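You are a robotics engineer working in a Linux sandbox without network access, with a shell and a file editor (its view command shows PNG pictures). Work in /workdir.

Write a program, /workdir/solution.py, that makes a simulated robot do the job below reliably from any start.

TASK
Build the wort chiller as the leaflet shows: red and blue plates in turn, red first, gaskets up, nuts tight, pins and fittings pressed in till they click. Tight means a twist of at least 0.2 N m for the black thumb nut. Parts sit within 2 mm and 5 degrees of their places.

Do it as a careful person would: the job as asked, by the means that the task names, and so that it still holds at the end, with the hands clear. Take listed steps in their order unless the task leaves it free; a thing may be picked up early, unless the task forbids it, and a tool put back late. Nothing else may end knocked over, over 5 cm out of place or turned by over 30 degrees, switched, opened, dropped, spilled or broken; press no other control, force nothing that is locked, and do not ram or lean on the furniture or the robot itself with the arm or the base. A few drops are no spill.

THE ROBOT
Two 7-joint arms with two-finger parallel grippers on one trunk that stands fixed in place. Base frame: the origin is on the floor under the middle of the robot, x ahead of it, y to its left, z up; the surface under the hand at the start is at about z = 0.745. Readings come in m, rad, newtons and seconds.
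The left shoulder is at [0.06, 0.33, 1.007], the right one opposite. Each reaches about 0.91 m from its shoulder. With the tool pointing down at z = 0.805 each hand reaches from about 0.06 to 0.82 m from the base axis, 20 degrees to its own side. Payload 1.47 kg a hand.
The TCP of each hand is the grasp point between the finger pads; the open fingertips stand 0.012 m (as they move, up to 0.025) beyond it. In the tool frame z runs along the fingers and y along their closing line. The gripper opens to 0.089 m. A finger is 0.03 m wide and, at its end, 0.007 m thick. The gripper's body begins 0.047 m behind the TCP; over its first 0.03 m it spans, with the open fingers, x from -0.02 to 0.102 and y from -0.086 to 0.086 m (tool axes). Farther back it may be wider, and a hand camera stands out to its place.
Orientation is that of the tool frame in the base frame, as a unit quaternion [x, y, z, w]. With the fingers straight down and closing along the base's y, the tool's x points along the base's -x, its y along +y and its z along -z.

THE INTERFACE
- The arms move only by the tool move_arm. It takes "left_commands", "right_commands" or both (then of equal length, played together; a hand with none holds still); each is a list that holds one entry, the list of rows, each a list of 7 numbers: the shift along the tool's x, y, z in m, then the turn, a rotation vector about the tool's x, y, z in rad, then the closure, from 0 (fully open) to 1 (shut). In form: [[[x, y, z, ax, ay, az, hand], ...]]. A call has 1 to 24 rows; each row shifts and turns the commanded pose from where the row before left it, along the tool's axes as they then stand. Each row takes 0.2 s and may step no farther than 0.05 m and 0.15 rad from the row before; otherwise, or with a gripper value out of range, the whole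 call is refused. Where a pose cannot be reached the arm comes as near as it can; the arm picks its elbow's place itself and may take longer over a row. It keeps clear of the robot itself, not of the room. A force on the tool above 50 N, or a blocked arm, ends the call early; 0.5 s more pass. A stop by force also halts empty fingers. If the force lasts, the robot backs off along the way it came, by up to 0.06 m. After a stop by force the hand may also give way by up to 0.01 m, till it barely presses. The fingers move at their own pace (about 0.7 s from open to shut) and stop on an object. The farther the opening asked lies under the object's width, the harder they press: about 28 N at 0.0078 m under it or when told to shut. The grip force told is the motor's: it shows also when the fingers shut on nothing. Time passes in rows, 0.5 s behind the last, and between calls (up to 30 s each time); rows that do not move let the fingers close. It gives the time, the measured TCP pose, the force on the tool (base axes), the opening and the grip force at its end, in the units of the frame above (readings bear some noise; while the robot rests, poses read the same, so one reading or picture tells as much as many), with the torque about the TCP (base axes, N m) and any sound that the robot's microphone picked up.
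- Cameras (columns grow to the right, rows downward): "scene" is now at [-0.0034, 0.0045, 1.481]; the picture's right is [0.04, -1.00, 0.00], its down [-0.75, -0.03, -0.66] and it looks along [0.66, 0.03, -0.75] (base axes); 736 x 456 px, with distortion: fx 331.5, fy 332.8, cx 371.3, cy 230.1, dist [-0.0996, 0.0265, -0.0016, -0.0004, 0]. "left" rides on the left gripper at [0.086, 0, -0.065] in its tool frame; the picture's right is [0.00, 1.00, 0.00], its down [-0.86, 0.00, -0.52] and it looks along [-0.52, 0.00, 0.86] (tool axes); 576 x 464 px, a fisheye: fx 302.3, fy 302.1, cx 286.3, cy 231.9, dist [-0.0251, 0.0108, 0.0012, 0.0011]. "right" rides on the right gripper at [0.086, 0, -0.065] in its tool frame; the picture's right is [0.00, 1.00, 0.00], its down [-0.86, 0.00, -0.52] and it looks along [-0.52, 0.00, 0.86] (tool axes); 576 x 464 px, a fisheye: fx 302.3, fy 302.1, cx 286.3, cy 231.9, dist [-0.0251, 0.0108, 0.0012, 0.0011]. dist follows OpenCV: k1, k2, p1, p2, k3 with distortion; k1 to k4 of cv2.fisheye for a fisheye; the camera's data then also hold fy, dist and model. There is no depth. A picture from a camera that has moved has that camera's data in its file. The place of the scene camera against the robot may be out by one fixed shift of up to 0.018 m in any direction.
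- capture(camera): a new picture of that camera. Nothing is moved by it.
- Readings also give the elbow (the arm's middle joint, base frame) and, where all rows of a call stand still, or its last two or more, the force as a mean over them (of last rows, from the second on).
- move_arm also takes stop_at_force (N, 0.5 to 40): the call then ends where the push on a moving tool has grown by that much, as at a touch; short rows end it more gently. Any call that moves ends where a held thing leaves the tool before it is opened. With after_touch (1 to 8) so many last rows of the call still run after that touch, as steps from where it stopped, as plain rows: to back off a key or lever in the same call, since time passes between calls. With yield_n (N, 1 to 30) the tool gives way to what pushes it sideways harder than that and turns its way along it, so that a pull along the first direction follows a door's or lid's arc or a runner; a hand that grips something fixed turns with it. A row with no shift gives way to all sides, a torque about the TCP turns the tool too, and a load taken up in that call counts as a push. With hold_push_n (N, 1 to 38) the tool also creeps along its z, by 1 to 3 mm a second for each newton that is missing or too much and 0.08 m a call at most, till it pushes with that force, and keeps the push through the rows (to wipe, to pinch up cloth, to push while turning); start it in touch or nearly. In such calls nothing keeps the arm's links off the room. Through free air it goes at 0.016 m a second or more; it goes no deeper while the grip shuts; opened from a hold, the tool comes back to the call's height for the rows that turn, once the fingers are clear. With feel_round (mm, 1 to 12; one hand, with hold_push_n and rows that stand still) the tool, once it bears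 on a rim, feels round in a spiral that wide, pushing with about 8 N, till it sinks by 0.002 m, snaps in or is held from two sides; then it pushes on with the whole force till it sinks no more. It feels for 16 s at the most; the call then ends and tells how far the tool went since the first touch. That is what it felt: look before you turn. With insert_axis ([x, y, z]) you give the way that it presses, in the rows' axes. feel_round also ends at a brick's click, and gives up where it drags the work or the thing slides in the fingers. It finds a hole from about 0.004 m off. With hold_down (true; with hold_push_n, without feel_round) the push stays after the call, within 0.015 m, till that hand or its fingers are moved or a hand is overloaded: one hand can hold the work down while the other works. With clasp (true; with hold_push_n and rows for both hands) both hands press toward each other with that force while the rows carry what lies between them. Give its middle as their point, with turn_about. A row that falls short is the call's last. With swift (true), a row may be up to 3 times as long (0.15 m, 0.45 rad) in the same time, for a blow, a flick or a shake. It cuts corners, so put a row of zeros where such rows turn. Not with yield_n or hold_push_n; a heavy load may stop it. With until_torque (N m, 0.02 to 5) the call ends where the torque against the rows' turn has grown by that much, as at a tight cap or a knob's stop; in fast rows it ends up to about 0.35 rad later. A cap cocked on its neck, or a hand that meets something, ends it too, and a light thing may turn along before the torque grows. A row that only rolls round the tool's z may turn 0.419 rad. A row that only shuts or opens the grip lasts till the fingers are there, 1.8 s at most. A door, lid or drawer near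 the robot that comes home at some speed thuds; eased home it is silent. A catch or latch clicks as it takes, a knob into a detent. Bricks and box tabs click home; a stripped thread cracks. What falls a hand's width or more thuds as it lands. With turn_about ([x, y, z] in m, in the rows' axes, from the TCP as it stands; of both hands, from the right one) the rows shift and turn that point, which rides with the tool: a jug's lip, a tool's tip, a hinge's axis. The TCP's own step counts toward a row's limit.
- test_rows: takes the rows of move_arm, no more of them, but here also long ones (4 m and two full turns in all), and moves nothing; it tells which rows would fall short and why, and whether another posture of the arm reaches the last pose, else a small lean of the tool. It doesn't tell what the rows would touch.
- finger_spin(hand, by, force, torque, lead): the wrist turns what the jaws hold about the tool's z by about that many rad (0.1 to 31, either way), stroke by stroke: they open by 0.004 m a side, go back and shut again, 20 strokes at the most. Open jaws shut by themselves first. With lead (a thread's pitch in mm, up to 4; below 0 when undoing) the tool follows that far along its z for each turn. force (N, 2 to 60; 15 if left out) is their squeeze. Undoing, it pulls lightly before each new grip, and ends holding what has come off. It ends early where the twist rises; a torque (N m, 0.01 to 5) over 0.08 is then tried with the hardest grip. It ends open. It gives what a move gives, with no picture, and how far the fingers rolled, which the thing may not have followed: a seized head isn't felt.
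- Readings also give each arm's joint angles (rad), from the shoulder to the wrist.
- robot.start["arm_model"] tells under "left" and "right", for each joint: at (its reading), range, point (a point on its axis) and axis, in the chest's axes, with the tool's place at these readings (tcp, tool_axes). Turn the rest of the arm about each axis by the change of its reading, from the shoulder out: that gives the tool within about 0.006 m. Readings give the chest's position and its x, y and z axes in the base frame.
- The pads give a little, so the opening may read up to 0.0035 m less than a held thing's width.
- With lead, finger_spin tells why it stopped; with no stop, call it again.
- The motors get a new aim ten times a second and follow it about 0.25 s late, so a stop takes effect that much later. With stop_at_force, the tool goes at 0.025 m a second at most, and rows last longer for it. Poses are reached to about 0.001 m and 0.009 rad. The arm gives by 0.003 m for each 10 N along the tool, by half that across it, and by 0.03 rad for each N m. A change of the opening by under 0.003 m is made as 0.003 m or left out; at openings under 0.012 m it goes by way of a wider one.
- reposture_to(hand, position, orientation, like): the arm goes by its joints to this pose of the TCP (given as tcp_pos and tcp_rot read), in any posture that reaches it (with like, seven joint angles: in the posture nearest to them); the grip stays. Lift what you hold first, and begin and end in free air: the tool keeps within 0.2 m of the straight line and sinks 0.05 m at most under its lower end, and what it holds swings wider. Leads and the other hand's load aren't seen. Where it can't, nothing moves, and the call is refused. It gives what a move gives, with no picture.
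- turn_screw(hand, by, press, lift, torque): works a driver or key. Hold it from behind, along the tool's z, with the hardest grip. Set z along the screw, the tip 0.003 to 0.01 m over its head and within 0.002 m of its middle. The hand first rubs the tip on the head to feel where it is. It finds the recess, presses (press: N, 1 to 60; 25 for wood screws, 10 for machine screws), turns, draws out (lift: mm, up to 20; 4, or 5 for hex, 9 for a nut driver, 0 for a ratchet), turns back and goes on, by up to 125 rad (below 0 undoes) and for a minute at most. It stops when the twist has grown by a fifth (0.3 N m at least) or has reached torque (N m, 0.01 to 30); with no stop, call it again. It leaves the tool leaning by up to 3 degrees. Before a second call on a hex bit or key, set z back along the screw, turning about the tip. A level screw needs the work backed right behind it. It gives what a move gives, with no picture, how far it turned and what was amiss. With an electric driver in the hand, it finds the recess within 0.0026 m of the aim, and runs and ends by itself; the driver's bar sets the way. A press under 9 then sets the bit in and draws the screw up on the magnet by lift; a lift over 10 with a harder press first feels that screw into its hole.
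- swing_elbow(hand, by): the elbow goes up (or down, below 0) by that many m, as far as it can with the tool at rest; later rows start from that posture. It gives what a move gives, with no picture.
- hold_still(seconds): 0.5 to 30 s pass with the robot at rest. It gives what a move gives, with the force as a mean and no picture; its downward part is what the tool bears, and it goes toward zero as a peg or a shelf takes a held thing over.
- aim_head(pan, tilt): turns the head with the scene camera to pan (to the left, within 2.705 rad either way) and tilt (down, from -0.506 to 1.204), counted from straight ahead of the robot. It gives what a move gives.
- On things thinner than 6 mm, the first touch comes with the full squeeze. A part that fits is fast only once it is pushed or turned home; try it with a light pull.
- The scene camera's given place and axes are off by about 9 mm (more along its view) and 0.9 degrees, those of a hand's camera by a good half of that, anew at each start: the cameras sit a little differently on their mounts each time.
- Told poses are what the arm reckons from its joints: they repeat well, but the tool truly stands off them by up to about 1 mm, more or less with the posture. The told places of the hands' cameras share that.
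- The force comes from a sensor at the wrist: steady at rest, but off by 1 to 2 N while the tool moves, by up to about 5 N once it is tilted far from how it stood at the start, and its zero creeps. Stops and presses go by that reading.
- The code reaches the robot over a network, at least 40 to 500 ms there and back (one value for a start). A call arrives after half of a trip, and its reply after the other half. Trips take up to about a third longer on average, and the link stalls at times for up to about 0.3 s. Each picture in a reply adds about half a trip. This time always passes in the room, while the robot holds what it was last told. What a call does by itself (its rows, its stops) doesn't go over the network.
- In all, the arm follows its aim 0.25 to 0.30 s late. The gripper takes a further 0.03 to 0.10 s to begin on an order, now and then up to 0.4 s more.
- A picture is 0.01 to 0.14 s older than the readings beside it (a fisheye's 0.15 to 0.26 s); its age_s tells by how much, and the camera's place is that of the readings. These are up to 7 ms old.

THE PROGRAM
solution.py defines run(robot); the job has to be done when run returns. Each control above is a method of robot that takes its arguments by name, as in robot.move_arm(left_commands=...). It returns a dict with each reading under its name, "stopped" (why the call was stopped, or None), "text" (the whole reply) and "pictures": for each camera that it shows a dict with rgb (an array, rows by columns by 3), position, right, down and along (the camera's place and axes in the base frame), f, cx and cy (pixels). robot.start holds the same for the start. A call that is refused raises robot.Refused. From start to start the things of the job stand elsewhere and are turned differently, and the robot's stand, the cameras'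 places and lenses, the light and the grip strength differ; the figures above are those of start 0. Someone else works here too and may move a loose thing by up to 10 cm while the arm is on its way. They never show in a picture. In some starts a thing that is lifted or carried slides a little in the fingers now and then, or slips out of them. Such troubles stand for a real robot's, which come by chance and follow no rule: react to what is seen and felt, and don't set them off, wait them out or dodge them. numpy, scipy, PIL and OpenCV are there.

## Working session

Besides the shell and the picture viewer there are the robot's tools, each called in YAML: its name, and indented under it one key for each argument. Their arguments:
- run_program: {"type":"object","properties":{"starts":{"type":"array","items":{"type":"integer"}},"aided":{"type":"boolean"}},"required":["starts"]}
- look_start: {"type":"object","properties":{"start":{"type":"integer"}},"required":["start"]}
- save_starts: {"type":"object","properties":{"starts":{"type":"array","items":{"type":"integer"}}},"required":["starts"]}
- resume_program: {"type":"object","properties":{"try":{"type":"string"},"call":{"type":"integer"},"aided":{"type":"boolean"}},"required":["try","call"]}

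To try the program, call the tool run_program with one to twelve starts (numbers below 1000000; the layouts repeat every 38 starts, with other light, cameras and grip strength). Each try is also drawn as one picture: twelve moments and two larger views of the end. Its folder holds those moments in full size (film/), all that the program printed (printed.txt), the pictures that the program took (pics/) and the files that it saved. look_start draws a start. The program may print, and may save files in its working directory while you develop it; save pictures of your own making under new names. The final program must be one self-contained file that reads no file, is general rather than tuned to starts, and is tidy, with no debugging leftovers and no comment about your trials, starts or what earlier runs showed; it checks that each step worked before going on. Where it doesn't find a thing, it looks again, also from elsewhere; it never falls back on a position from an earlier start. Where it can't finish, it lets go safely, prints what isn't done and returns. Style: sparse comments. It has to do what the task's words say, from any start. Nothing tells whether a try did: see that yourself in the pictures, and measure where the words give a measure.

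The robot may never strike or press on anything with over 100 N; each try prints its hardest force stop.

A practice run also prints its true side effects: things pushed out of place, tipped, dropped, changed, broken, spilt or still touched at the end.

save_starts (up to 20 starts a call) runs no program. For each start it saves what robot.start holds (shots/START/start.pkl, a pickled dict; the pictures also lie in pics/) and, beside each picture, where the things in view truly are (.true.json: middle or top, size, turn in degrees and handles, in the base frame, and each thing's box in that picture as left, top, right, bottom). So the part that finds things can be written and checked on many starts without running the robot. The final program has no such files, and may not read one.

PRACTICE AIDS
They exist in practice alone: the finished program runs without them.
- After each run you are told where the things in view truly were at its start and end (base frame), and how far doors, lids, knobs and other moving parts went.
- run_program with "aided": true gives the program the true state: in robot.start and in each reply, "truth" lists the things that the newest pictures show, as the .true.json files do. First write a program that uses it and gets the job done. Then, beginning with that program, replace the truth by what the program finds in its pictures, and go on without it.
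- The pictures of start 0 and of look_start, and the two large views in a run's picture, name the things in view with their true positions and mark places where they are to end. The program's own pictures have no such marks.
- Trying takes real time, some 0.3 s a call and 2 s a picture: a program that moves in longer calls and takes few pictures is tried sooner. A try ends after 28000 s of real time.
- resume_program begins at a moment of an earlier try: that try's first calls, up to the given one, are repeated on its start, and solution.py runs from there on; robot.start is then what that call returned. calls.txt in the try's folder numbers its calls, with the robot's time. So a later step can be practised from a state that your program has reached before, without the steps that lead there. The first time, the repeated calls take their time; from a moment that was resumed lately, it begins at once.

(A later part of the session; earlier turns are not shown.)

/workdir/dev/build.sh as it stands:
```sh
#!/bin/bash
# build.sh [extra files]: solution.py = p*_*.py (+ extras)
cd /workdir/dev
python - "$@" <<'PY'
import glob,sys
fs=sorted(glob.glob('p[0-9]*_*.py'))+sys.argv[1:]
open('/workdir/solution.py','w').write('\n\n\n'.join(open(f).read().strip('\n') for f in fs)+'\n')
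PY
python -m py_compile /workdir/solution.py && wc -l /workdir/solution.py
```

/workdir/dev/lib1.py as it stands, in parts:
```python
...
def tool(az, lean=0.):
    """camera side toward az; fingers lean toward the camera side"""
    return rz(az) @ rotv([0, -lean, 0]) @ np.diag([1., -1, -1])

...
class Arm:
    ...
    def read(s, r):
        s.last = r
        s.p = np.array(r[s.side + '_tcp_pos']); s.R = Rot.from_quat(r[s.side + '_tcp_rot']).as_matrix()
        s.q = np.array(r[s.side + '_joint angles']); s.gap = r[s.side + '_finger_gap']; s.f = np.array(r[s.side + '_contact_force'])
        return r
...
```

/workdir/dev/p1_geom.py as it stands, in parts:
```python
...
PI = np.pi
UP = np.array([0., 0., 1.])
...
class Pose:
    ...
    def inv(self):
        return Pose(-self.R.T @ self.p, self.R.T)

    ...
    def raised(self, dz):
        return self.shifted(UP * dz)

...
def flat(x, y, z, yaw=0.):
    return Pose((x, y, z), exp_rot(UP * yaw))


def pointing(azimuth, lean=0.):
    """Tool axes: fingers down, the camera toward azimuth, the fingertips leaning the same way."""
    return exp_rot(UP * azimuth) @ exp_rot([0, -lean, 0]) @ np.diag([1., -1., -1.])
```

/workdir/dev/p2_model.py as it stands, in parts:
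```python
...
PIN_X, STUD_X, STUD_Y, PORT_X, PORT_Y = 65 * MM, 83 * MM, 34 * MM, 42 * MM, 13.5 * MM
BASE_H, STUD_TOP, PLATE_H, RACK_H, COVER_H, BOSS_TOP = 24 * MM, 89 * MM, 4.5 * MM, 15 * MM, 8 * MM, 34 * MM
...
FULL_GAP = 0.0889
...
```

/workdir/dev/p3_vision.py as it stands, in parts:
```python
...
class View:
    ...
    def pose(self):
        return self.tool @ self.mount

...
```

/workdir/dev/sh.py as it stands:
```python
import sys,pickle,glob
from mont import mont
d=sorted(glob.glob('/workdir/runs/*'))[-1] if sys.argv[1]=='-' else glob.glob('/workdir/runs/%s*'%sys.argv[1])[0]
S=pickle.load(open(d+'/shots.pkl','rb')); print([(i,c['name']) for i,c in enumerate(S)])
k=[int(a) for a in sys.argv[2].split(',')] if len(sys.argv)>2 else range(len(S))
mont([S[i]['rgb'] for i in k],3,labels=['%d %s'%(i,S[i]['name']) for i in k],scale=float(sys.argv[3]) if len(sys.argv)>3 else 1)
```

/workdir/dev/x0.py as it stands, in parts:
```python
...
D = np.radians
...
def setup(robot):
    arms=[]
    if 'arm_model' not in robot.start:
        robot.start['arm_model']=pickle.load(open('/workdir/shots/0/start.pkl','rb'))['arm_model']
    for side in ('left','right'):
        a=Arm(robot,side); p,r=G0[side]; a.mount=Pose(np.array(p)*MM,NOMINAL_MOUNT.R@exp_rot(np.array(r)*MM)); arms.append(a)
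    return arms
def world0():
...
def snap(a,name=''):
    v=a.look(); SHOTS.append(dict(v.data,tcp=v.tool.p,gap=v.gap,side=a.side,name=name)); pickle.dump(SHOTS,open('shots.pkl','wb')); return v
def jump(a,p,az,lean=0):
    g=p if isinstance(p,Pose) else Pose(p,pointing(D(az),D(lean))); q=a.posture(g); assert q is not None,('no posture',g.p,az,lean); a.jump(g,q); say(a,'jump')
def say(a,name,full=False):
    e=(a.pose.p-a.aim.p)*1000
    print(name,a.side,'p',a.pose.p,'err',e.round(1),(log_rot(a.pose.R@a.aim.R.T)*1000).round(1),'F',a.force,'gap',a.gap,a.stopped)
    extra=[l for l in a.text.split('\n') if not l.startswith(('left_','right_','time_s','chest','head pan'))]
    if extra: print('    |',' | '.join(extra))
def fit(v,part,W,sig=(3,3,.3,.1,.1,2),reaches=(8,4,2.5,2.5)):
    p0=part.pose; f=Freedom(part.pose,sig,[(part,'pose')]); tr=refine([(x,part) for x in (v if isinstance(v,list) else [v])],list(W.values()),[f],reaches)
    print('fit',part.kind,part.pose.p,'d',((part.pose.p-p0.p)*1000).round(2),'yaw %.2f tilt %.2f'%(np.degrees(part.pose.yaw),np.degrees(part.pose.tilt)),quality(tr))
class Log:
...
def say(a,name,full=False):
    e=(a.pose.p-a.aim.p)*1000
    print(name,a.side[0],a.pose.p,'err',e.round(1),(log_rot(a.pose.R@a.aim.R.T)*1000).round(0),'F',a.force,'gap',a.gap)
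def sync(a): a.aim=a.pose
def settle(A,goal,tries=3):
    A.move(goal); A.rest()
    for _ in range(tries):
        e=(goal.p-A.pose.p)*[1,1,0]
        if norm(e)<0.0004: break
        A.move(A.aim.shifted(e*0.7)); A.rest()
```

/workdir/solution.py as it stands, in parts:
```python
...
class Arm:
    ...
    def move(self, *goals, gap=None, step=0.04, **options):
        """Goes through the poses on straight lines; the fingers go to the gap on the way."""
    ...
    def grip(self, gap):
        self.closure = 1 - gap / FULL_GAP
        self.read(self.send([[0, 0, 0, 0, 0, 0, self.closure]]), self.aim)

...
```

View /workdir/pics/m.png

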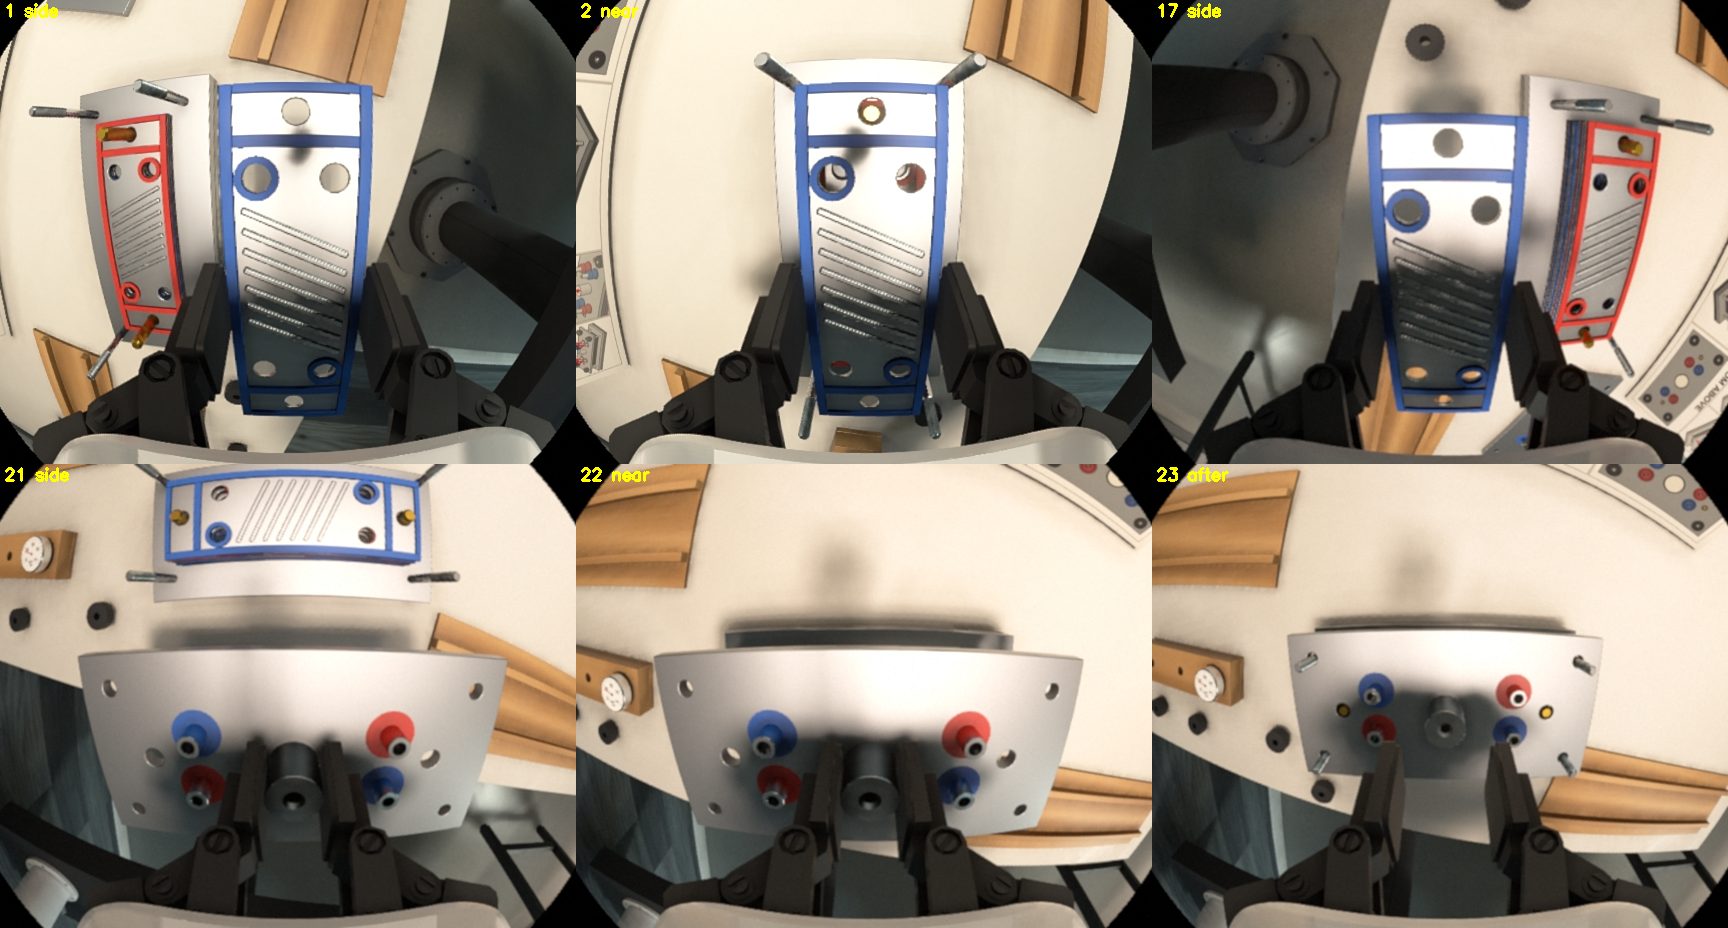

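```bash
cd /workdir/dev; cat >> x0.py <<'EOF'
def built(robot):
    robot=Log(robot); L,R=setup(robot); W=world0(); base=W['base']; base.pose=flat(.6752,.0085,.7445,D(-75.1))
    W['pin0'].pose=base.pose@flat(-PIN_X,0,0.012); W['pin1'].pose=base.pose@flat(PIN_X,0,0.012)
    for k,n in enumerate(['red2','blue2','red0','blue0','red1','blue1','red3','blue3']): W[n].pose=base.pose@flat(0,0,BASE_H+k*PLATE_H)
    W['cover'].pose=base.pose@flat(0,0,BASE_H+8*PLATE_H)
    return robot,L,R,W
def spin(A,**k):
    t=A.robot.hold_still(seconds=0.5)['time_s']
    r=A.read(A.robot.finger_spin(hand=A.side,**k)); say(A,'spin %s'%k); print('   took',r['time_s']-t,'q7',A.q[6],'M',r[A.side+'_moment'])
def take_nut(L,nut,W,az,lean,az2,ij,h=0.008):
    base=W['base']; Rg=pointing(D(az),D(lean))
    grasp=lambda: Pose(nut.pose.p+UP*0.0105-Rg[:,2]*0.019,Rg)
    L.grip(0.04); jump(L,grasp().raised(0.1),0); L.move(grasp().raised(0.05)); v=snap(L,'nut'); fit(v,nut,W,(3,3,.3,.1,.1,.01))
    L.move(grasp(),stop_at_force=6); L.grip(0); say(L,'shut'); held=L.pose.inv()@nut.pose
    L.move(L.aim.raised(0.13))
    seat=lambda: flat(*base.pose((ij[0]*STUD_X,ij[1]*STUD_Y,STUD_TOP)),nut.pose.yaw+D(az2-az))
    s=seat(); jump(L,s.raised(0.04)@held.inv(),0); nut.pose=L.pose@held; v=snap(L,'over'); fit(v,W['cover'],W); fit(v,base,W,(1,1,.3,.1,.1,.3)); fit(v,nut,W,(1,1,1,1,1,.01)); held=v.tool.inv()@nut.pose
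    goal=Pose(base.pose((ij[0]*STUD_X,ij[1]*STUD_Y,STUD_TOP))-L.aim.R@held.p,L.aim.R)
    settle(L,goal.raised(0.005)); snap(L,'near')
    L.move(L.aim.raised(-0.03),stop_at_force=4); say(L,'touch'); print('depth',(goal.p-L.pose.p)*1000); snap(L,'touch')
    return goal,held
EOF
cat > x8.py <<'EOF'
def run(robot):
    robot,L,R,W=built(robot)
    goal,held=take_nut(L,W['nut0'],W,-30,0,-25,(-1,-1))
    spin(L,by=6.28,lead=1.0); snap(L,'spun1')
    spin(L,by=12.56,lead=1.0); snap(L,'spun3')
    spin(L,by=31,lead=1.0,torque=0.3); snap(L,'spun8')
    sync(L); L.closure=1-L.gap/FULL_GAP; L.move(L.aim.raised(0.05)); jump(L,[0.52,0.08,0.86],0,40); v=snap(L,'side')
    nut=W['nut0']; nut.pose=flat(*W['base'].pose((-STUD_X,-STUD_Y,STUD_TOP-0.01))); fit(v,nut,W,(1,1,8,1,1,.01),(16,10,6,3,2.5))
    jump(L,[0.5,0.2,0.95],0)
EOF
./build.sh x0.py x8.py
```

```text
611 /workdir/solution.py
```

resume_program:
  try: "009_start0"
  call: 325

```text
start 0: the program ran to its end; ended at 539 s after 35 calls; force stops 0; side effects: none; picture: runs/010_start0/film.png
truly, at the start (base frame, m): chiller base middle [0.676, 0.007, 0.789], turned -75.0 degrees; red chiller plate middle [0.774, 0.213, 0.762], turned 5.0 degrees; blue chiller plate middle [0.597, -0.16, 0.762], turned 1.0 degrees; red chiller plate middle [0.76, 0.383, 0.762], turned 5.0 degrees; blue chiller plate middle [0.767, 0.298, 0.762], turned 5.0 degrees; red chiller plate middle [0.6, -0.33, 0.762], turned 1.0 degrees; blue chiller plate middle [0.602, -0.415, 0.762], turned 1.0 degrees; red chiller plate middle [0.598, -0.245, 0.762], turned 1.0 degrees; blue chiller plate middle [0.754, 0.467, 0.762], turned 5.0 degrees; chiller cover plate middle [0.783, -0.25, 0.762], turned -96.0 degrees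; brass guide pin middle [0.625, 0.329, 0.779], turned -88.0 degrees; brass guide pin middle [0.627, 0.274, 0.779], turned -88.0 degrees; black thumb nut middle [0.562, 0.339, 0.753], turned -92.0 degrees; black thumb nut middle [0.563, 0.263, 0.753], turned -113.0 degrees; black thumb nut middle [0.538, 0.097, 0.753], turned -91.0 degrees; black thumb nut middle [0.582, 0.149, 0.753], turned -84.0 degrees
truly, at the end (base frame, m): chiller base middle [0.676, 0.008, 0.789], turned -75.0 degrees; blue chiller plate middle [0.676, 0.008, 0.776], turned 105.0 degrees; red chiller plate middle [0.676, 0.008, 0.771], turned 105.0 degrees; chiller cover plate middle [0.676, 0.009, 0.822], turned -75.0 degrees; brass guide pin middle [0.692, -0.054, 0.785], turned -118.0 degrees; brass guide pin middle [0.659, 0.071, 0.785], turned -87.0 degrees; black thumb nut middle [0.562, 0.339, 0.753], turned -92.0 degrees; black thumb nut middle [0.563, 0.263, 0.753], turned -113.0 degrees; black thumb nut middle [0.622, 0.08, 0.823], turned 138.0 degrees; black thumb nut middle [0.582, 0.149, 0.753], turned -84.0 degrees; red chiller connector middle [0.571, 0.461, 0.762], turned -56.0 degrees; blue chiller connector middle [0.562, 0.394, 0.762], turned -71.0 degrees; blue chiller connector middle [0.653, 0.463, 0.762], turned -90.0 degrees; red chiller connector middle [0.618, 0.418, 0.762], turned -80.0 degrees; wort thermometer middle [0.629, 0.219, 0.767], turned -87.0 degrees; pin holder middle [0.627, 0.274, 0.757], turned -87.0 degrees
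jump l [0.5375 0.0967 0.8736] err [-0.5 -0.3 -0.9] [ 1.  2. -5.] F [ 0.3 -0.1 -0.1] gap 0.0405
fit nut [0.5366 0.0965 0.7449] d [-1.36 -0.5  -0.08] yaw -0.00 tilt 0.00 (np.float64(0.9807692307692307), 52)
shut l [0.5359 0.0969 0.7745] err [-0.7  0.4  0.1] [-1. -2. -0.] F [ 0.1 -0.1  0.2] gap 0.024
jump l [0.6202 0.081  0.9032] err [-0.   0.7  0.1] [-0.  0. -1.] F [ 0.2 -0.2 -0.3] gap 0.024
fit cover [0.6752 0.0083 0.8047] d [ 0.05 -0.23  0.17] yaw -75.42 tilt 0.03 (np.float64(0.8645320197044335), 406)
fit base [0.6745 0.0079 0.7445] d [-0.68 -0.6  -0.01] yaw -75.26 tilt 0.01 (np.float64(0.9183673469387755), 49)
fit nut [0.6198 0.0804 0.8731] d [-1.17 -0.25 -0.49] yaw 4.95 tilt 0.46 (np.float64(1.0), 47)
   #16 move_arm >> stopped in row 1 (left hand): FORCE
touch l [0.6203 0.0799 0.8565] err [0. 0. 0.] [0. 0. 0.] F [ 0.2 -0.1 -1. ] gap 0.024
depth [ 0.0457 -0.1661  7.2704]
   #20 finger_spin >> fingers rolled: 6.283 | strokes: 3
spin {'by': 6.28, 'lead': 1.0} l [0.6222 0.0804 0.8551] err [0. 0. 0.] [0. 0. 0.] F [ 0.3 -0.1 -0.1] gap 0.0356
   took 24.400000000000034 q7 -2.897 M [0.01, 0.03, 0.0]
   #24 finger_spin >> fingers rolled: 12.566 | strokes: 5
spin {'by': 12.56, 'lead': 1.0} l [0.6211 0.0802 0.8537] err [0. 0. 0.] [0. 0. 0.] F [ 0.2 -0.2 -0.3] gap 0.0361
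   took 48.0 q7 -2.869 M [0.02, 0.02, 0.0]
   #28 finger_spin >> fingers rolled: 8.535 | strokes: 4 | stopped: the grip shut on nothing
spin {'by': 31, 'lead': 1.0, 'torque': 0.3} l [0.6213 0.0803 0.8581] err [0. 0. 0.] [0. 0. 0.] F [ 0.1  0.2 -0.1] gap 0.0
   took 49.69999999999993 q7 -1.323 M [-0.02, 0.03, 0.0]
jump l [0.5203 0.0802 0.86  ] err [0.3 0.2 0. ] [-2. -4. -1.] F [0.5 0.4 0.4] gap 0.0
fit nut [0.6213 0.0797 0.814 ] d [ 0.83  0.24 -9.52] yaw -0.00 tilt 0.15 (np.float64(0.9743589743589743), 39)
jump l [0.4994 0.2002 0.9499] err [-0.6  0.2 -0.1] [2. 2. 0.] F [ 0.2  0.  -0.1] gap 0.0
```

```bash
cd /workdir; head -12 runs/010_start0/printed.txt | cut -c1-250; cat runs/010_start0/calls.txt | tail -22; cd dev; python sh.py - 1,2,3,4,6,7
```

```text
jump l [0.5375 0.0967 0.8736] err [-0.5 -0.3 -0.9] [ 1.  2. -5.] F [ 0.3 -0.1 -0.1] gap 0.0405
fit nut [0.5366 0.0965 0.7449] d [-1.36 -0.5  -0.08] yaw -0.00 tilt 0.00 (np.float64(0.9807692307692307), 52)
shut l [0.5359 0.0969 0.7745] err [-0.7  0.4  0.1] [-1. -2. -0.] F [ 0.1 -0.1  0.2] gap 0.024
jump l [0.6202 0.081  0.9032] err [-0.   0.7  0.1] [-0.  0. -1.] F [ 0.2 -0.2 -0.3] gap 0.024
fit cover [0.6752 0.0083 0.8047] d [ 0.05 -0.23  0.17] yaw -75.42 tilt 0.03 (np.float64(0.8645320197044335), 406)
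fit base [0.6745 0.0079 0.7445] d [-0.68 -0.6  -0.01] yaw -75.26 tilt 0.01 (np.float64(0.9183673469387755), 49)
fit nut [0.6198 0.0804 0.8731] d [-1.17 -0.25 -0.49] yaw 4.95 tilt 0.46 (np.float64(1.0), 47)
   #16 move_arm >> stopped in row 1 (left hand): FORCE
touch l [0.6203 0.0799 0.8565] err [0. 0. 0.] [0. 0. 0.] F [ 0.2 -0.1 -1. ] gap 0.024
depth [ 0.0457 -0.1661  7.2704]
   #20 finger_spin >> fingers rolled: 6.283 | strokes: 3
spin {'by': 6.28, 'lead': 1.0} l [0.6222 0.0804 0.8551] err [0. 0. 0.] [0. 0. 0.] F [ 0.3 -0.1 -0.1] gap 0.0356
339 398.4 s hold_still
340 398.4 s capture
341 399.9 s move_arm
342 401.0 s hold_still
343 401.1 s capture
344 402.2 s hold_still
345 426.6 s finger_spin
346 427.7 s hold_still
347 427.7 s capture
348 428.9 s hold_still
349 476.9 s finger_spin
350 477.9 s hold_still
351 478.0 s capture
352 479.1 s hold_still
353 528.8 s finger_spin
354 529.9 s hold_still
355 529.9 s capture
356 531.0 s move_arm
357 535.4 s reposture_to
358 536.5 s hold_still
359 536.6 s capture
360 539.3 s reposture_to
[(0, 'nut'), (1, 'over'), (2, 'near'), (3, 'touch'), (4, 'spun1'), (5, 'spun3'), (6, 'spun8'), (7, 'side')]
```

View /workdir/pics/m.png

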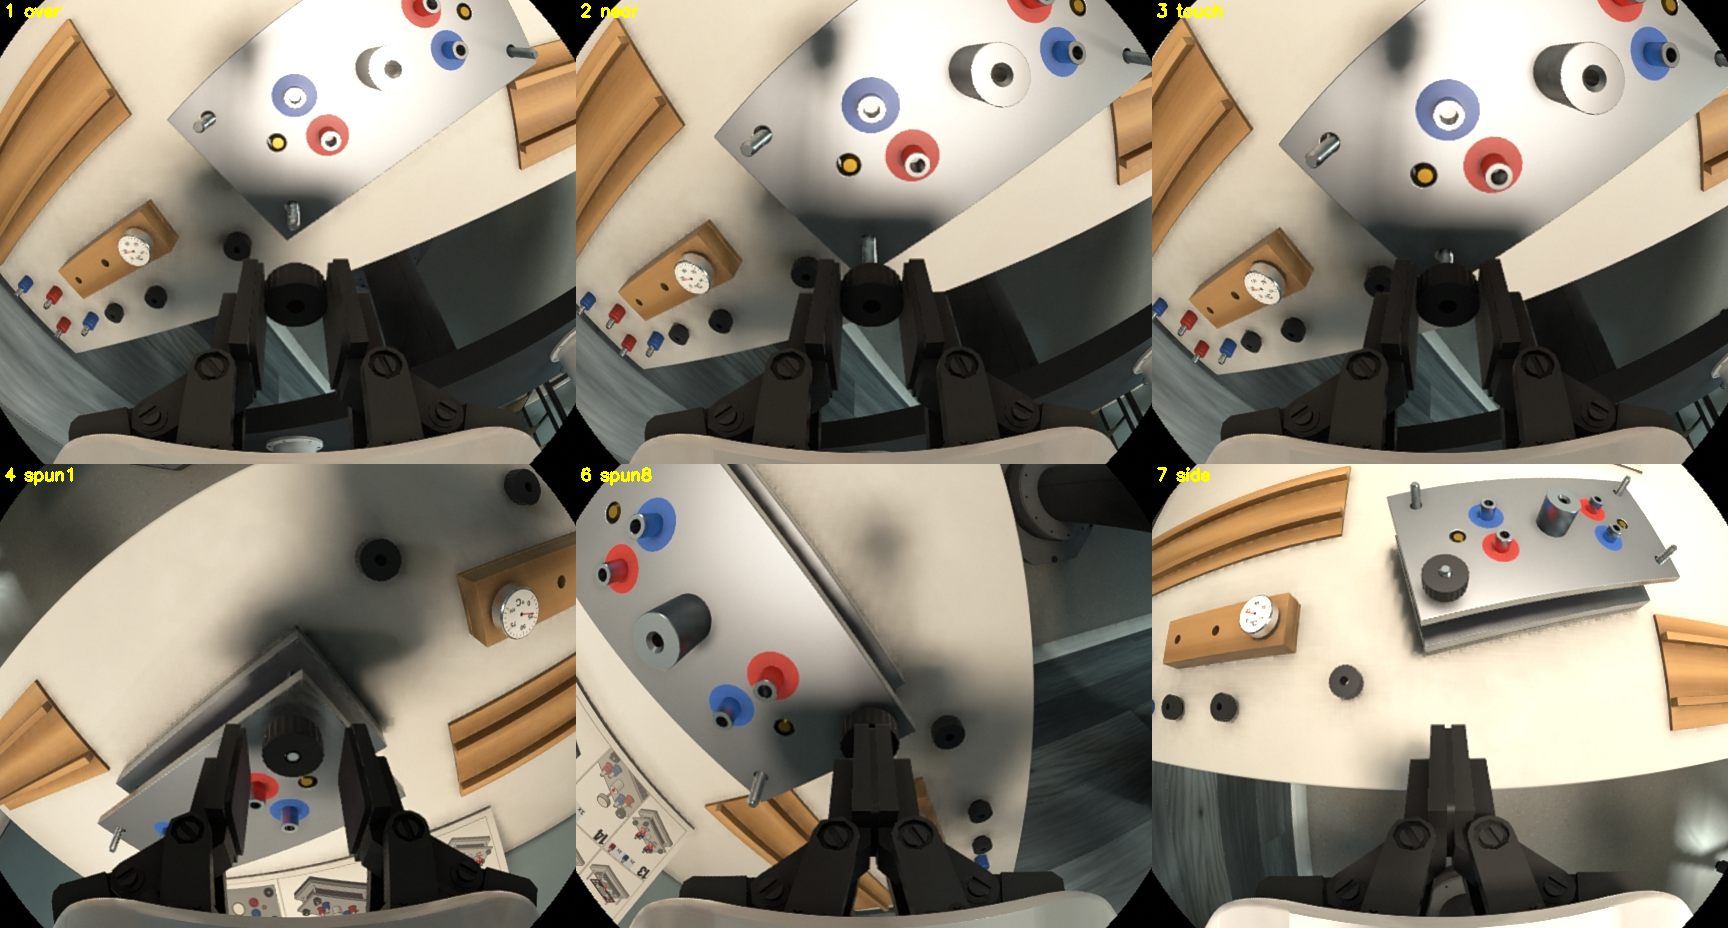

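```bash
cd /workdir/dev; cat >> x0.py <<'EOF'
def strokes(A,foot,lean,a0,a1,pitch=0.0026,n=30,torque=0.3,floor=0.8125):
    foot=foot.copy(); up=0.0105+0.005*np.sin(D(lean))
    at=lambda a,dz=0: Pose(foot+UP*(up+dz)-pointing(a,D(lean))[:,2]*0.019,pointing(a,D(lean)))
    total=0
    for k in range(n):
        A.grip(0.033); sync(A) if A.stopped else 0
        cur=np.arctan2(A.aim.R[0,1],-A.aim.R[1,1])
        A.move(*[at(a) for a in np.linspace(cur,D(a0),int(abs(cur-D(a0))/0.125)+2)[1:]])
        A.grip(0); g=A.gap; f0=A.force
        A.move(*[at(a,max((a-D(a0))/2/PI*pitch,floor-foot[2])) for a in np.linspace(D(a0),D(a1),int(D(a0-a1)/0.125)+2)[1:]],until_torque=torque)
        st=A.stopped; m=A.last_moment
        cur=np.arctan2(A.pose.R[0,1],-A.pose.R[1,1]); total+=D(a0)-cur
        foot[2]=max(foot[2]-(D(a0)-cur)/2/PI*pitch,floor)
        print('stroke',k,'total %.2f'%total,'gap',g,'F0',f0,'F',A.force,'M',m,'z %.4f'%foot[2],'err',((A.pose.p-A.aim.p)*1000).round(1))
        if st: break
    A.grip(0.035); sync(A)
_read=Arm.read
def _r(s,reply,aim=None):
    s.last_moment=reply[s.side+'_moment']; return _read(s,reply,aim)
Arm.read=_r
EOF
cat > x9.py <<'EOF'
def run(robot):
    robot,L,R,W=built(robot); base=W['base']
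    W['nut0'].pose=flat(.6213,.0799,.8145)
    L.grip(0.04); g=Pose(W['nut0'].pose.p+UP*0.029,pointing(D(-25))); jump(L,g.raised(0.06),0); L.move(g,stop_at_force=6)
    spin(L,by=12,lead=2.6,torque=0.3); L.closure=1-L.gap/FULL_GAP; L.move(L.aim.raised(0.06))
    for n,ij,lean,a0,a1,az in (('nut1',(-1,1),0,60,-100,-20),('nut2',(1,-1),12,20,-85,-30),('nut3',(1,1),25,10,-70,-30)):
        goal,held=take_nut(L,W[n],W,-10,lean,az,ij)
        foot=(L.pose@held).p; print('foot',foot)
        strokes(L,foot,lean,a0,a1)
        L.move(L.aim.raised(0.06)); v=snap(L,'done'); W[n].pose=flat(foot[0],foot[1],0.813); fit(v,W['cover'],W); fit(v,W[n],W,(1,1,4,1,1,.01))
    jump(L,[0.52,0.05,0.88],-10,40); v=snap(L,'side')
    jump(L,[0.5,0.2,0.95],0)
EOF
./build.sh x0.py x9.py
```

```text
634 /workdir/solution.py
```

resume_program:
  try: "010_start0"
  call: 360

```text
start 0: the program ran to its end; ended at 1082 s after 230 calls; force stops 0; side effects: none; picture: runs/011_start0/film.png
truly, at the start (base frame, m): chiller base middle [0.676, 0.007, 0.789], turned -75.0 degrees; red chiller plate middle [0.774, 0.213, 0.762], turned 5.0 degrees; blue chiller plate middle [0.597, -0.16, 0.762], turned 1.0 degrees; red chiller plate middle [0.76, 0.383, 0.762], turned 5.0 degrees; blue chiller plate middle [0.767, 0.298, 0.762], turned 5.0 degrees; red chiller plate middle [0.6, -0.33, 0.762], turned 1.0 degrees; blue chiller plate middle [0.602, -0.415, 0.762], turned 1.0 degrees; red chiller plate middle [0.598, -0.245, 0.762], turned 1.0 degrees; blue chiller plate middle [0.754, 0.467, 0.762], turned 5.0 degrees; chiller cover plate middle [0.783, -0.25, 0.762], turned -96.0 degrees; brass guide pin middle [0.625, 0.329, 0.779], turned -88.0 degrees; brass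 guide pin middle [0.627, 0.274, 0.779], turned -88.0 degrees; black thumb nut middle [0.562, 0.339, 0.753], turned -92.0 degrees; black thumb nut middle [0.563, 0.263, 0.753], turned -113.0 degrees; black thumb nut middle [0.538, 0.097, 0.753], turned -91.0 degrees; black thumb nut middle [0.582, 0.149, 0.753], turned -84.0 degrees
truly, at the end (base frame, m): chiller base middle [0.675, 0.009, 0.789], turned -75.0 degrees; blue chiller plate middle [0.675, 0.008, 0.776], turned 105.0 degrees; red chiller plate middle [0.675, 0.008, 0.771], turned 105.0 degrees; chiller cover plate middle [0.675, 0.01, 0.822], turned -75.0 degrees; brass guide pin middle [0.693, -0.054, 0.785], turned -120.0 degrees; brass guide pin middle [0.658, 0.071, 0.785], turned -90.0 degrees; black thumb nut middle [0.729, -0.063, 0.823], turned -145.0 degrees; black thumb nut middle [0.664, -0.08, 0.824], turned -138.0 degrees; black thumb nut middle [0.621, 0.08, 0.821], turned 98.0 degrees; black thumb nut middle [0.686, 0.098, 0.82], turned 162.0 degrees; red chiller connector middle [0.571, 0.461, 0.762], turned -56.0 degrees; blue chiller connector middle [0.562, 0.394, 0.762], turned -71.0 degrees; blue chiller connector middle [0.653, 0.463, 0.762], turned -90.0 degrees; red chiller connector middle [0.618, 0.418, 0.762], turned -80.0 degrees; wort thermometer middle [0.629, 0.219, 0.767], turned -87.0 degrees; pin holder middle [0.627, 0.274, 0.757], turned -87.0 degrees
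.7286 -0.0623  0.874 ] d [-0.2   0.06 -0.23] yaw -20.07 tilt 0.26 (np.float64(0.717948717948718), 39)
   #164 move_arm >> stopped in row 1 (left hand): FORCE
touch l [ 0.7221 -0.059   0.8473] err [0. 0. 0.] [0. 0. 0.] F [-0.2  0.4  0.7] gap 0.0235
depth [-0.1009  0.2007 15.32  ]
foot [ 0.7288 -0.063   0.8184]
stroke 0 total 1.40 gap 0.024 F0 [-0.2  0.6  0.1] F [-0.7  3.6  0.9] M [0.08, -0.04, 0.02] z 0.8178 err [-0.2  1.2  1. ]
stroke 1 total 2.80 gap 0.0235 F0 [ 0.3 -0.1  0.1] F [2.9 2.9 0.9] M [-0.05, 0.04, 0.03] z 0.8172 err [-0.5  1.7  0.4]
stroke 2 total 4.20 gap 0.0231 F0 [ 0.6 -2.3  0. ] F [3.3 2.6 1.3] M [0.02, 0.04, 0.04] z 0.8166 err [-0.8  2.4 -0.2]
stroke 3 total 5.59 gap 0.024 F0 [ 1.4 -2.2  0.2] F [3.8 2.2 1.2] M [0.02, 0.05, 0.05] z 0.8160 err [-0.9  2.6 -0.8]
stroke 4 total 6.99 gap 0.024 F0 [ 1.6 -2.6  0. ] F [4.5 2.5 0.9] M [-0.02, 0.04, 0.06] z 0.8155 err [-1.2  3.5 -1.4]
stroke 5 total 8.38 gap 0.0231 F0 [ 2.3 -2.8  1. ] F [3.7 1.2 2.1] M [0.0, 0.11, 0.06] z 0.8149 err [-1.4  4.1 -0.9]
stroke 6 total 9.77 gap 0.0235 F0 [ 0.8 -3.   2.8] F [2.7 2.  4.1] M [-0.02, 0.06, 0.05] z 0.8143 err [-1.6  4.9 -0.1]
stroke 7 total 11.16 gap 0.024 F0 [-1.  -2.   3.8] F [4.6 1.7 4.7] M [-0.05, 0.12, 0.1] z 0.8137 err [-1.9  5.6 -0.1]
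stroke 8 total 12.54 gap 0.0231 F0 [ 0.9 -3.2  4.1] F [4.3 1.6 5.8] M [-0.03, 0.16, 0.13] z 0.8132 err [-1.9  5.8  0.4]
stroke 9 total 13.93 gap 0.024 F0 [ 0.6 -3.3  4.7] F [2.8 2.1 6.2] M [-0.01, 0.01, 0.1] z 0.8126 err [-2.4  6.1  1.1]
stroke 10 total 15.31 gap 0.024 F0 [ 1.  -2.5  5.4] F [4.5 2.9 5.7] M [-0.02, 0.18, 0.18] z 0.8125 err [-2.4  6.6  1. ]
stroke 11 total 16.70 gap 0.0231 F0 [ 1.6 -4.   4.6] F [5.9 2.1 5.3] M [-0.13, 0.01, 0.19] z 0.8125 err [-2.6  7.3  1.2]
stroke 12 total 18.08 gap 0.024 F0 [ 3.2 -6.1  4.3] F [7.8 2.2 5.3] M [0.0, 0.1, 0.23] z 0.8125 err [-3.4  8.5  0.9]
   #222 move_arm >> stopped in row 12 (left hand): the torque grew by the amount asked; the commanded pose is now the measured one
stroke 13 total 19.45 gap 0.0231 F0 [ 1.8 -6.2  4.3] F [1.4 0.3 0.6] M [-0.05, 0.02, -0.01] z 0.8125 err [0. 0. 0.]
fit cover [0.674  0.0092 0.8056] d [ 0.21 -0.12 -0.02] yaw -74.75 tilt 0.31 (np.float64(0.9502762430939227), 181)
fit nut [ 0.7284 -0.0627  0.8135] d [-0.36  0.35  0.48] yaw -0.00 tilt 0.05 (np.float64(1.0), 28)
jump l [0.5202 0.0495 0.8803] err [ 0.2 -0.5  0.3] [ 0. -1. -2.] F [0.3 0.3 0.2] gap 0.0356
jump l [0.4999 0.1999 0.9501] err [-0.1 -0.1  0.1] [-4. -2.  2.] F [ 0.1  0.  -0.4] gap 0.0356
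```

```bash
cd /workdir; cat runs/011_start0/printed.txt | cut -c1-220 | sed 's/  */ /g' | grep -v -E "^stroke (2|3|4|6|7|8|9|11|13|15|17|19) .* M \[[^]]*, -?0.0[0-4]?\]"; cat runs/011_start0/calls.txt | tail -1
```

```text
jump l [0.6215 0.0793 0.9032] err [ 0.2 -0.6 -0.3] [-2. 0. 1.] F [ 0.1 -0.1 0.1] gap 0.04
 #5 finger_spin >> fingers rolled: 12.008 | strokes: 5
spin {'by': 12, 'lead': 2.6, 'torque': 0.3} l [0.6214 0.0794 0.842 ] err [0. 0. 0.] [0. 0. 0.] F [ 0.2 -0.2 -0.1] gap 0.0356
 took 40.30000000000007 q7 -2.351 M [0.01, 0.02, -0.01]
jump l [0.5825 0.1492 0.8741] err [ 0.5 0.2 -0.4] [ 2. 2. -2.] F [ 0.2 0. -0.2] gap 0.0405
fit nut [0.581 0.1488 0.7449] d [-0.95 -0.18 -0.06] yaw -0.00 tilt 0.00 (np.float64(0.9), 50)
shut l [0.5807 0.1487 0.7746] err [-0.3 -0.1 0.2] [ 2. 4. -4.] F [ 0. -0.1 0.1] gap 0.0231
jump l [0.6863 0.0972 0.9027] err [-0.1 -0.2 -0.5] [ 4. -0. 1.] F [-0.1 -0.1 -0.5] gap 0.0231
fit cover [0.675 0.0083 0.8048] d [-0.2 -0.24 0.25] yaw -75.33 tilt 0.09 (np.float64(0.989501312335958), 381)
fit base [0.6742 0.0079 0.7445] d [-1.04 -0.59 0.04] yaw -75.18 tilt 0.05 (np.float64(0.8164556962025317), 158)
fit nut [0.6858 0.0975 0.8727] d [-0.89 0.11 -0.32] yaw -9.96 tilt 0.42 (np.float64(1.0), 44)
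 #24 move_arm >> stopped in row 1 (left hand): FORCE
touch l [0.6858 0.0973 0.848 ] err [0. 0. 0.] [0. 0. 0.] F [ 0.6 -0.2 0.7] gap 0.0231
depth [ 0.44 -0.3284 15.8998]
foot [0.6854 0.0972 0.8176]
stroke 0 total 2.80 gap 0.024 F0 [ 3.1 -1.4 -0.3] F [3.5 0.4 2.3] M [0.04, 0.07, 0.01] z 0.8165 err [1.5 0.6 0.9]
stroke 1 total 5.59 gap 0.0231 F0 [ 3.4 -1.8 -0.2] F [ 3.2 -0.7 2.2] M [0.05, 0.09, 0.02] z 0.8153 err [ 1.3 0.4 -0.2]
stroke 4 total 13.97 gap 0.0231 F0 [ 4.1 -1.7 -0.2] F [ 3.4 -0.7 1.1] M [0.01, 0.04, 0.1] z 0.8125 err [ 1.1 0.5 -4.2]
stroke 5 total 16.76 gap 0.0235 F0 [ 2.4 -1.1 2.3] F [ 3.4 -0.7 2.4] M [0.0, 0.07, 0.13] z 0.8125 err [ 1. 0.1 -4.1]
stroke 6 total 19.55 gap 0.0235 F0 [ 2.7 -1.2 1.6] F [ 3.3 -0.7 2.2] M [-0.04, 0.06, 0.11] z 0.8125 err [ 0.9 -0.2 -4.2]
stroke 7 total 22.34 gap 0.0231 F0 [ 3. -2.4 1.3] F [ 2. -0.9 3.3] M [0.13, 0.03, 0.11] z 0.8125 err [ 1. 0.2 -4.1]
stroke 8 total 25.13 gap 0.0235 F0 [ 2.7 -1. 1.9] F [ 4.6 -1.2 1. ] M [-0.04, 0.02, 0.09] z 0.8125 err [ 0.9 -0. -4.3]
stroke 9 total 27.92 gap 0.0235 F0 [ 2.6 -0.9 1. ] F [ 4.1 -0.7 1.4] M [0.02, 0.03, 0.11] z 0.8125 err [ 0.8 -0. -4. ]
stroke 10 total 30.70 gap 0.0231 F0 [ 2.3 -1.4 1.8] F [ 3.5 -1.2 1.8] M [-0.02, 0.05, 0.11] z 0.8125 err [ 0.5 -0. -4.1]
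stroke 11 total 33.49 gap 0.0235 F0 [ 2.3 -1.2 1.5] F [ 3.5 -0.6 1.7] M [-0.02, 0.0, 0.11] z 0.8125 err [ 0.6 -0.1 -4. ]
stroke 12 total 36.28 gap 0.024 F0 [ 2.5 -1.1 1.4] F [ 3.9 -0.9 1.3] M [0.01, 0.04, 0.04] z 0.8125 err [ 0.4 -0.1 -4. ]
stroke 13 total 39.07 gap 0.0235 F0 [ 1.2 -0.9 0.3] F [ 3.2 -0.7 2. ] M [0.03, 0.01, 0.14] z 0.8125 err [ 0.6 0.6 -4.4]
 #86 move_arm >> stopped in row 14 (left hand): the torque grew by the amount asked; the commanded pose is now the measured one
stroke 14 total 40.51 gap 0.0231 F0 [-0.2 1. 0.5] F [ 0.4 0.7 -0.1] M [0.05, -0.09, -0.08] z 0.8125 err [0. 0. 0.]
fit cover [0.6734 0.0086 0.8054] d [-1.59 0.32 0.66] yaw -75.31 tilt 0.25 (np.float64(0.9352331606217616), 386)
fit nut [0.6854 0.0972 0.8116] d [-0.04 -0.08 -1.4 ] yaw -0.00 tilt 0.03 (np.float64(0.5384615384615384), 39)
jump l [0.5592 0.264 0.8741] err [0.1 0.3 0. ] [ 4. -0. 2.] F [ 0.4 0.1 -0.3] gap 0.0405
fit nut [0.5622 0.263 0.745 ] d [-0.79 0.01 -0.03] yaw -0.00 tilt 0.00 (np.float64(0.9), 50)
shut l [0.5583 0.2636 0.7743] err [-0. -0.1 0.2] [4. 2. 2.] F [-0.2 0.1 0.1] gap 0.0231
jump l [ 0.6589 -0.0792 0.9027] err [-0.2 -0.1 -0.2] [ 1. -2. 2.] F [ 0.1 0.2 -0.2] gap 0.0231
fit cover [0.6733 0.0096 0.8055] d [-0.12 0.99 0.09] yaw -74.69 tilt 0.25 (np.float64(0.8340807174887892), 223)
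fit base [0.6743 0.0084 0.7446] d [0.11 0.52 0.06] yaw -75.08 tilt 0.04 (np.float64(0.8805970149253731), 67)
fit nut [ 0.6621 -0.0808 0.8728] d [-0.34 0.22 -0.55] yaw -19.90 tilt 0.34 (np.float64(0.7441860465116279), 43)
 #108 move_arm >> stopped in row 1 (left hand): FORCE
touch l [ 0.6594 -0.0788 0.8478] err [0. 0. 0.] [0. 0. 0.] F [0.2 0.2 0.7] gap 0.0231
depth [ 0.3455 0.2216 15.6005]
foot [ 0.6626 -0.0807 0.818 ]
stroke 0 total 1.84 gap 0.024 F0 [ 1.1 -2.5 -0.5] F [ 2.9 -0.5 2.8] M [-0.01, 0.02, 0.03] z 0.8173 err [0.2 1.4 0.9]
stroke 1 total 3.67 gap 0.0235 F0 [ 1.5 -2. -0.5] F [ 3.8 -0.5 0.8] M [0.0, -0.1, 0.05] z 0.8165 err [ 0.3 1.5 -0.3]
stroke 2 total 5.50 gap 0.024 F0 [ 1.6 -2.4 -0.2] F [ 4.8 -1.4 0. ] M [-0.13, 0.03, 0.05] z 0.8158 err [ 0.1 1.7 -1. ]
stroke 5 total 11.00 gap 0.0231 F0 [ 0.6 -4.5 3.7] F [2.7 0. 4.8] M [0.02, 0.11, 0.04] z 0.8135 err [ 0.1 4.1 -0.5]
 #138 move_arm >> stopped in row 15 (left hand): the torque grew by the amount asked; the commanded pose is now the measured one
stroke 6 total 12.66 gap 0.024 F0 [-0.7 -4.4 5.2] F [ 1.5 -0.8 2.5] M [0.03, -0.05, -0.09] z 0.8128 err [0. 0. 0.]
fit cover [0.6736 0.0098 0.8055] d [0.28 0.24 0.01] yaw -74.99 tilt 0.28 (np.float64(0.9351851851851852), 216)
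fit nut [ 0.6623 -0.0801 0.8154] d [-0.3 0.66 2.41] yaw -0.00 tilt 0.03 (np.float64(0.7857142857142857), 42)
jump l [0.5537 0.3411 0.8733] err [-0.4 0.7 0.6] [-3. -1. 2.] F [-0.1 0.2 0.1] gap 0.0396
fit nut [0.5614 0.3387 0.745 ] d [-0.63 -0.26 -0.02] yaw -0.00 tilt 0.00 (np.float64(0.8333333333333334), 48)
shut l [0.5537 0.3405 0.774 ] err [0.2 0.4 1.3] [-3. -3. -0.] F [0.3 1.2 2.5] gap 0.0235
jump l [ 0.7221 -0.058 0.9032] err [0.1 0.7 0.6] [-2. -3. -1.] F [ 0. 0.4 -0.2] gap 0.0235
fit cover [0.6737 0.0094 0.8056] d [ 0.17 -0.46 0.07] yaw -75.26 tilt 0.29 (np.float64(0.987012987012987), 77)
fit base [0.6743 0.0085 0.7446] d [-0.01 0.05 0. ] yaw -75.07 tilt 0.04 (np.float64(0.8333333333333334), 18)
fit nut [ 0.7286 -0.0623 0.874 ] d [-0.2 0.06 -0.23] yaw -20.07 tilt 0.26 (np.float64(0.717948717948718), 39)
 #164 move_arm >> stopped in row 1 (left hand): FORCE
touch l [ 0.7221 -0.059 0.8473] err [0. 0. 0.] [0. 0. 0.] F [-0.2 0.4 0.7] gap 0.0235
depth [-0.1009 0.2007 15.32 ]
foot [ 0.7288 -0.063 0.8184]
stroke 0 total 1.40 gap 0.024 F0 [-0.2 0.6 0.1] F [-0.7 3.6 0.9] M [0.08, -0.04, 0.02] z 0.8178 err [-0.2 1.2 1. ]
stroke 1 total 2.80 gap 0.0235 F0 [ 0.3 -0.1 0.1] F [2.9 2.9 0.9] M [-0.05, 0.04, 0.03] z 0.8172 err [-0.5 1.7 0.4]
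stroke 3 total 5.59 gap 0.024 F0 [ 1.4 -2.2 0.2] F [3.8 2.2 1.2] M [0.02, 0.05, 0.05] z 0.8160 err [-0.9 2.6 -0.8]
stroke 4 total 6.99 gap 0.024 F0 [ 1.6 -2.6 0. ] F [4.5 2.5 0.9] M [-0.02, 0.04, 0.06] z 0.8155 err [-1.2 3.5 -1.4]
stroke 5 total 8.38 gap 0.0231 F0 [ 2.3 -2.8 1. ] F [3.7 1.2 2.1] M [0.0, 0.11, 0.06] z 0.8149 err [-1.4 4.1 -0.9]
stroke 6 total 9.77 gap 0.0235 F0 [ 0.8 -3. 2.8] F [2.7 2. 4.1] M [-0.02, 0.06, 0.05] z 0.8143 err [-1.6 4.9 -0.1]
stroke 7 total 11.16 gap 0.024 F0 [-1. -2. 3.8] F [4.6 1.7 4.7] M [-0.05, 0.12, 0.1] z 0.8137 err [-1.9 5.6 -0.1]
stroke 8 total 12.54 gap 0.0231 F0 [ 0.9 -3.2 4.1] F [4.3 1.6 5.8] M [-0.03, 0.16, 0.13] z 0.8132 err [-1.9 5.8 0.4]
stroke 9 total 13.93 gap 0.024 F0 [ 0.6 -3.3 4.7] F [2.8 2.1 6.2] M [-0.01, 0.01, 0.1] z 0.8126 err [-2.4 6.1 1.1]
stroke 10 total 15.31 gap 0.024 F0 [ 1. -2.5 5.4] F [4.5 2.9 5.7] M [-0.02, 0.18, 0.18] z 0.8125 err [-2.4 6.6 1. ]
stroke 11 total 16.70 gap 0.0231 F0 [ 1.6 -4. 4.6] F [5.9 2.1 5.3] M [-0.13, 0.01, 0.19] z 0.8125 err [-2.6 7.3 1.2]
stroke 12 total 18.08 gap 0.024 F0 [ 3.2 -6.1 4.3] F [7.8 2.2 5.3] M [0.0, 0.1, 0.23] z 0.8125 err [-3.4 8.5 0.9]
 #222 move_arm >> stopped in row 12 (left hand): the torque grew by the amount asked; the commanded pose is now the measured one
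fit cover [0.674 0.0092 0.8056] d [ 0.21 -0.12 -0.02] yaw -74.75 tilt 0.31 (np.float64(0.9502762430939227), 181)
fit nut [ 0.7284 -0.0627 0.8135] d [-0.36 0.35 0.48] yaw -0.00 tilt 0.05 (np.float64(1.0), 28)
jump l [0.5202 0.0495 0.8803] err [ 0.2 -0.5 0.3] [ 0. -1. -2.] F [0.3 0.3 0.2] gap 0.0356
jump l [0.4999 0.1999 0.9501] err [-0.1 -0.1 0.1] [-4. -2. 2.] F [ 0.1 0. -0.4] gap 0.0356
590 1081.5 s reposture_to
```

```bash
cd /workdir; for d in runs/00[6-9]* runs/01*; do echo $d $(stat -c '%y' $d/solution.py | cut -c12-19) $(stat -c '%y' $d/film.png | cut -c12-19) $(stat -c '%y' $d/printed.txt | cut -c12-19) $(stat -c '%y' $d/shots.pkl | cut -c12-19); done; ls -l --time-style=full-iso dev/x*.py | cut -c30-; ls -l --time-style=full-iso runs/011_start0/pics | cut -c30- | head; cd dev; python sh.py - 9,10,14,15 
```

```text
runs/006_start0 02:13:47 00:00:00 02:15:43 02:15:41
runs/007_start0 02:17:54 00:00:00 02:22:28 02:22:27
runs/008_start0 02:23:33 00:00:00 02:30:08 02:30:06
runs/009_start0 02:31:25 00:00:00 02:35:33 02:35:32
runs/010_start0 02:36:20 00:00:00 02:50:29 02:50:26
runs/011_start0 02:51:45 00:00:00 03:59:58 03:59:56
 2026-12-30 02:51:35.353165540 +0000 dev/x0.py
 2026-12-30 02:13:31.465714380 +0000 dev/x4.py
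 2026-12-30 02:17:40.397079709 +0000 dev/x5.py
 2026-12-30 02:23:22.578300606 +0000 dev/x6.py
 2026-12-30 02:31:16.858114187 +0000 dev/x7.py
 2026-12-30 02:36:12.208960988 +0000 dev/x8.py
 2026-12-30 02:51:35.361165541 +0000 dev/x9.py

78 1970-01-01 00:00:00.000000000 +0000 423_left.json
22 1970-01-01 00:00:00.000000000 +0000 423_left.png
78 1970-01-01 00:00:00.000000000 +0000 429_left.json
19 1970-01-01 00:00:00.000000000 +0000 429_left.png
76 1970-01-01 00:00:00.000000000 +0000 435_left.json
57 1970-01-01 00:00:00.000000000 +0000 435_left.png
78 1970-01-01 00:00:00.000000000 +0000 438_left.json
07 1970-01-01 00:00:00.000000000 +0000 438_left.png
76 1970-01-01 00:00:00.000000000 +0000 508_left.json
[(0, 'nut'), (1, 'over'), (2, 'near'), (3, 'touch'), (4, 'done'), (5, 'nut'), (6, 'over'), (7, 'near'), (8, 'touch'), (9, 'done'), (10, 'nut'), (11, 'over'), (12, 'near'), (13, 'touch'), (14, 'done'), (15, 'side')]
```

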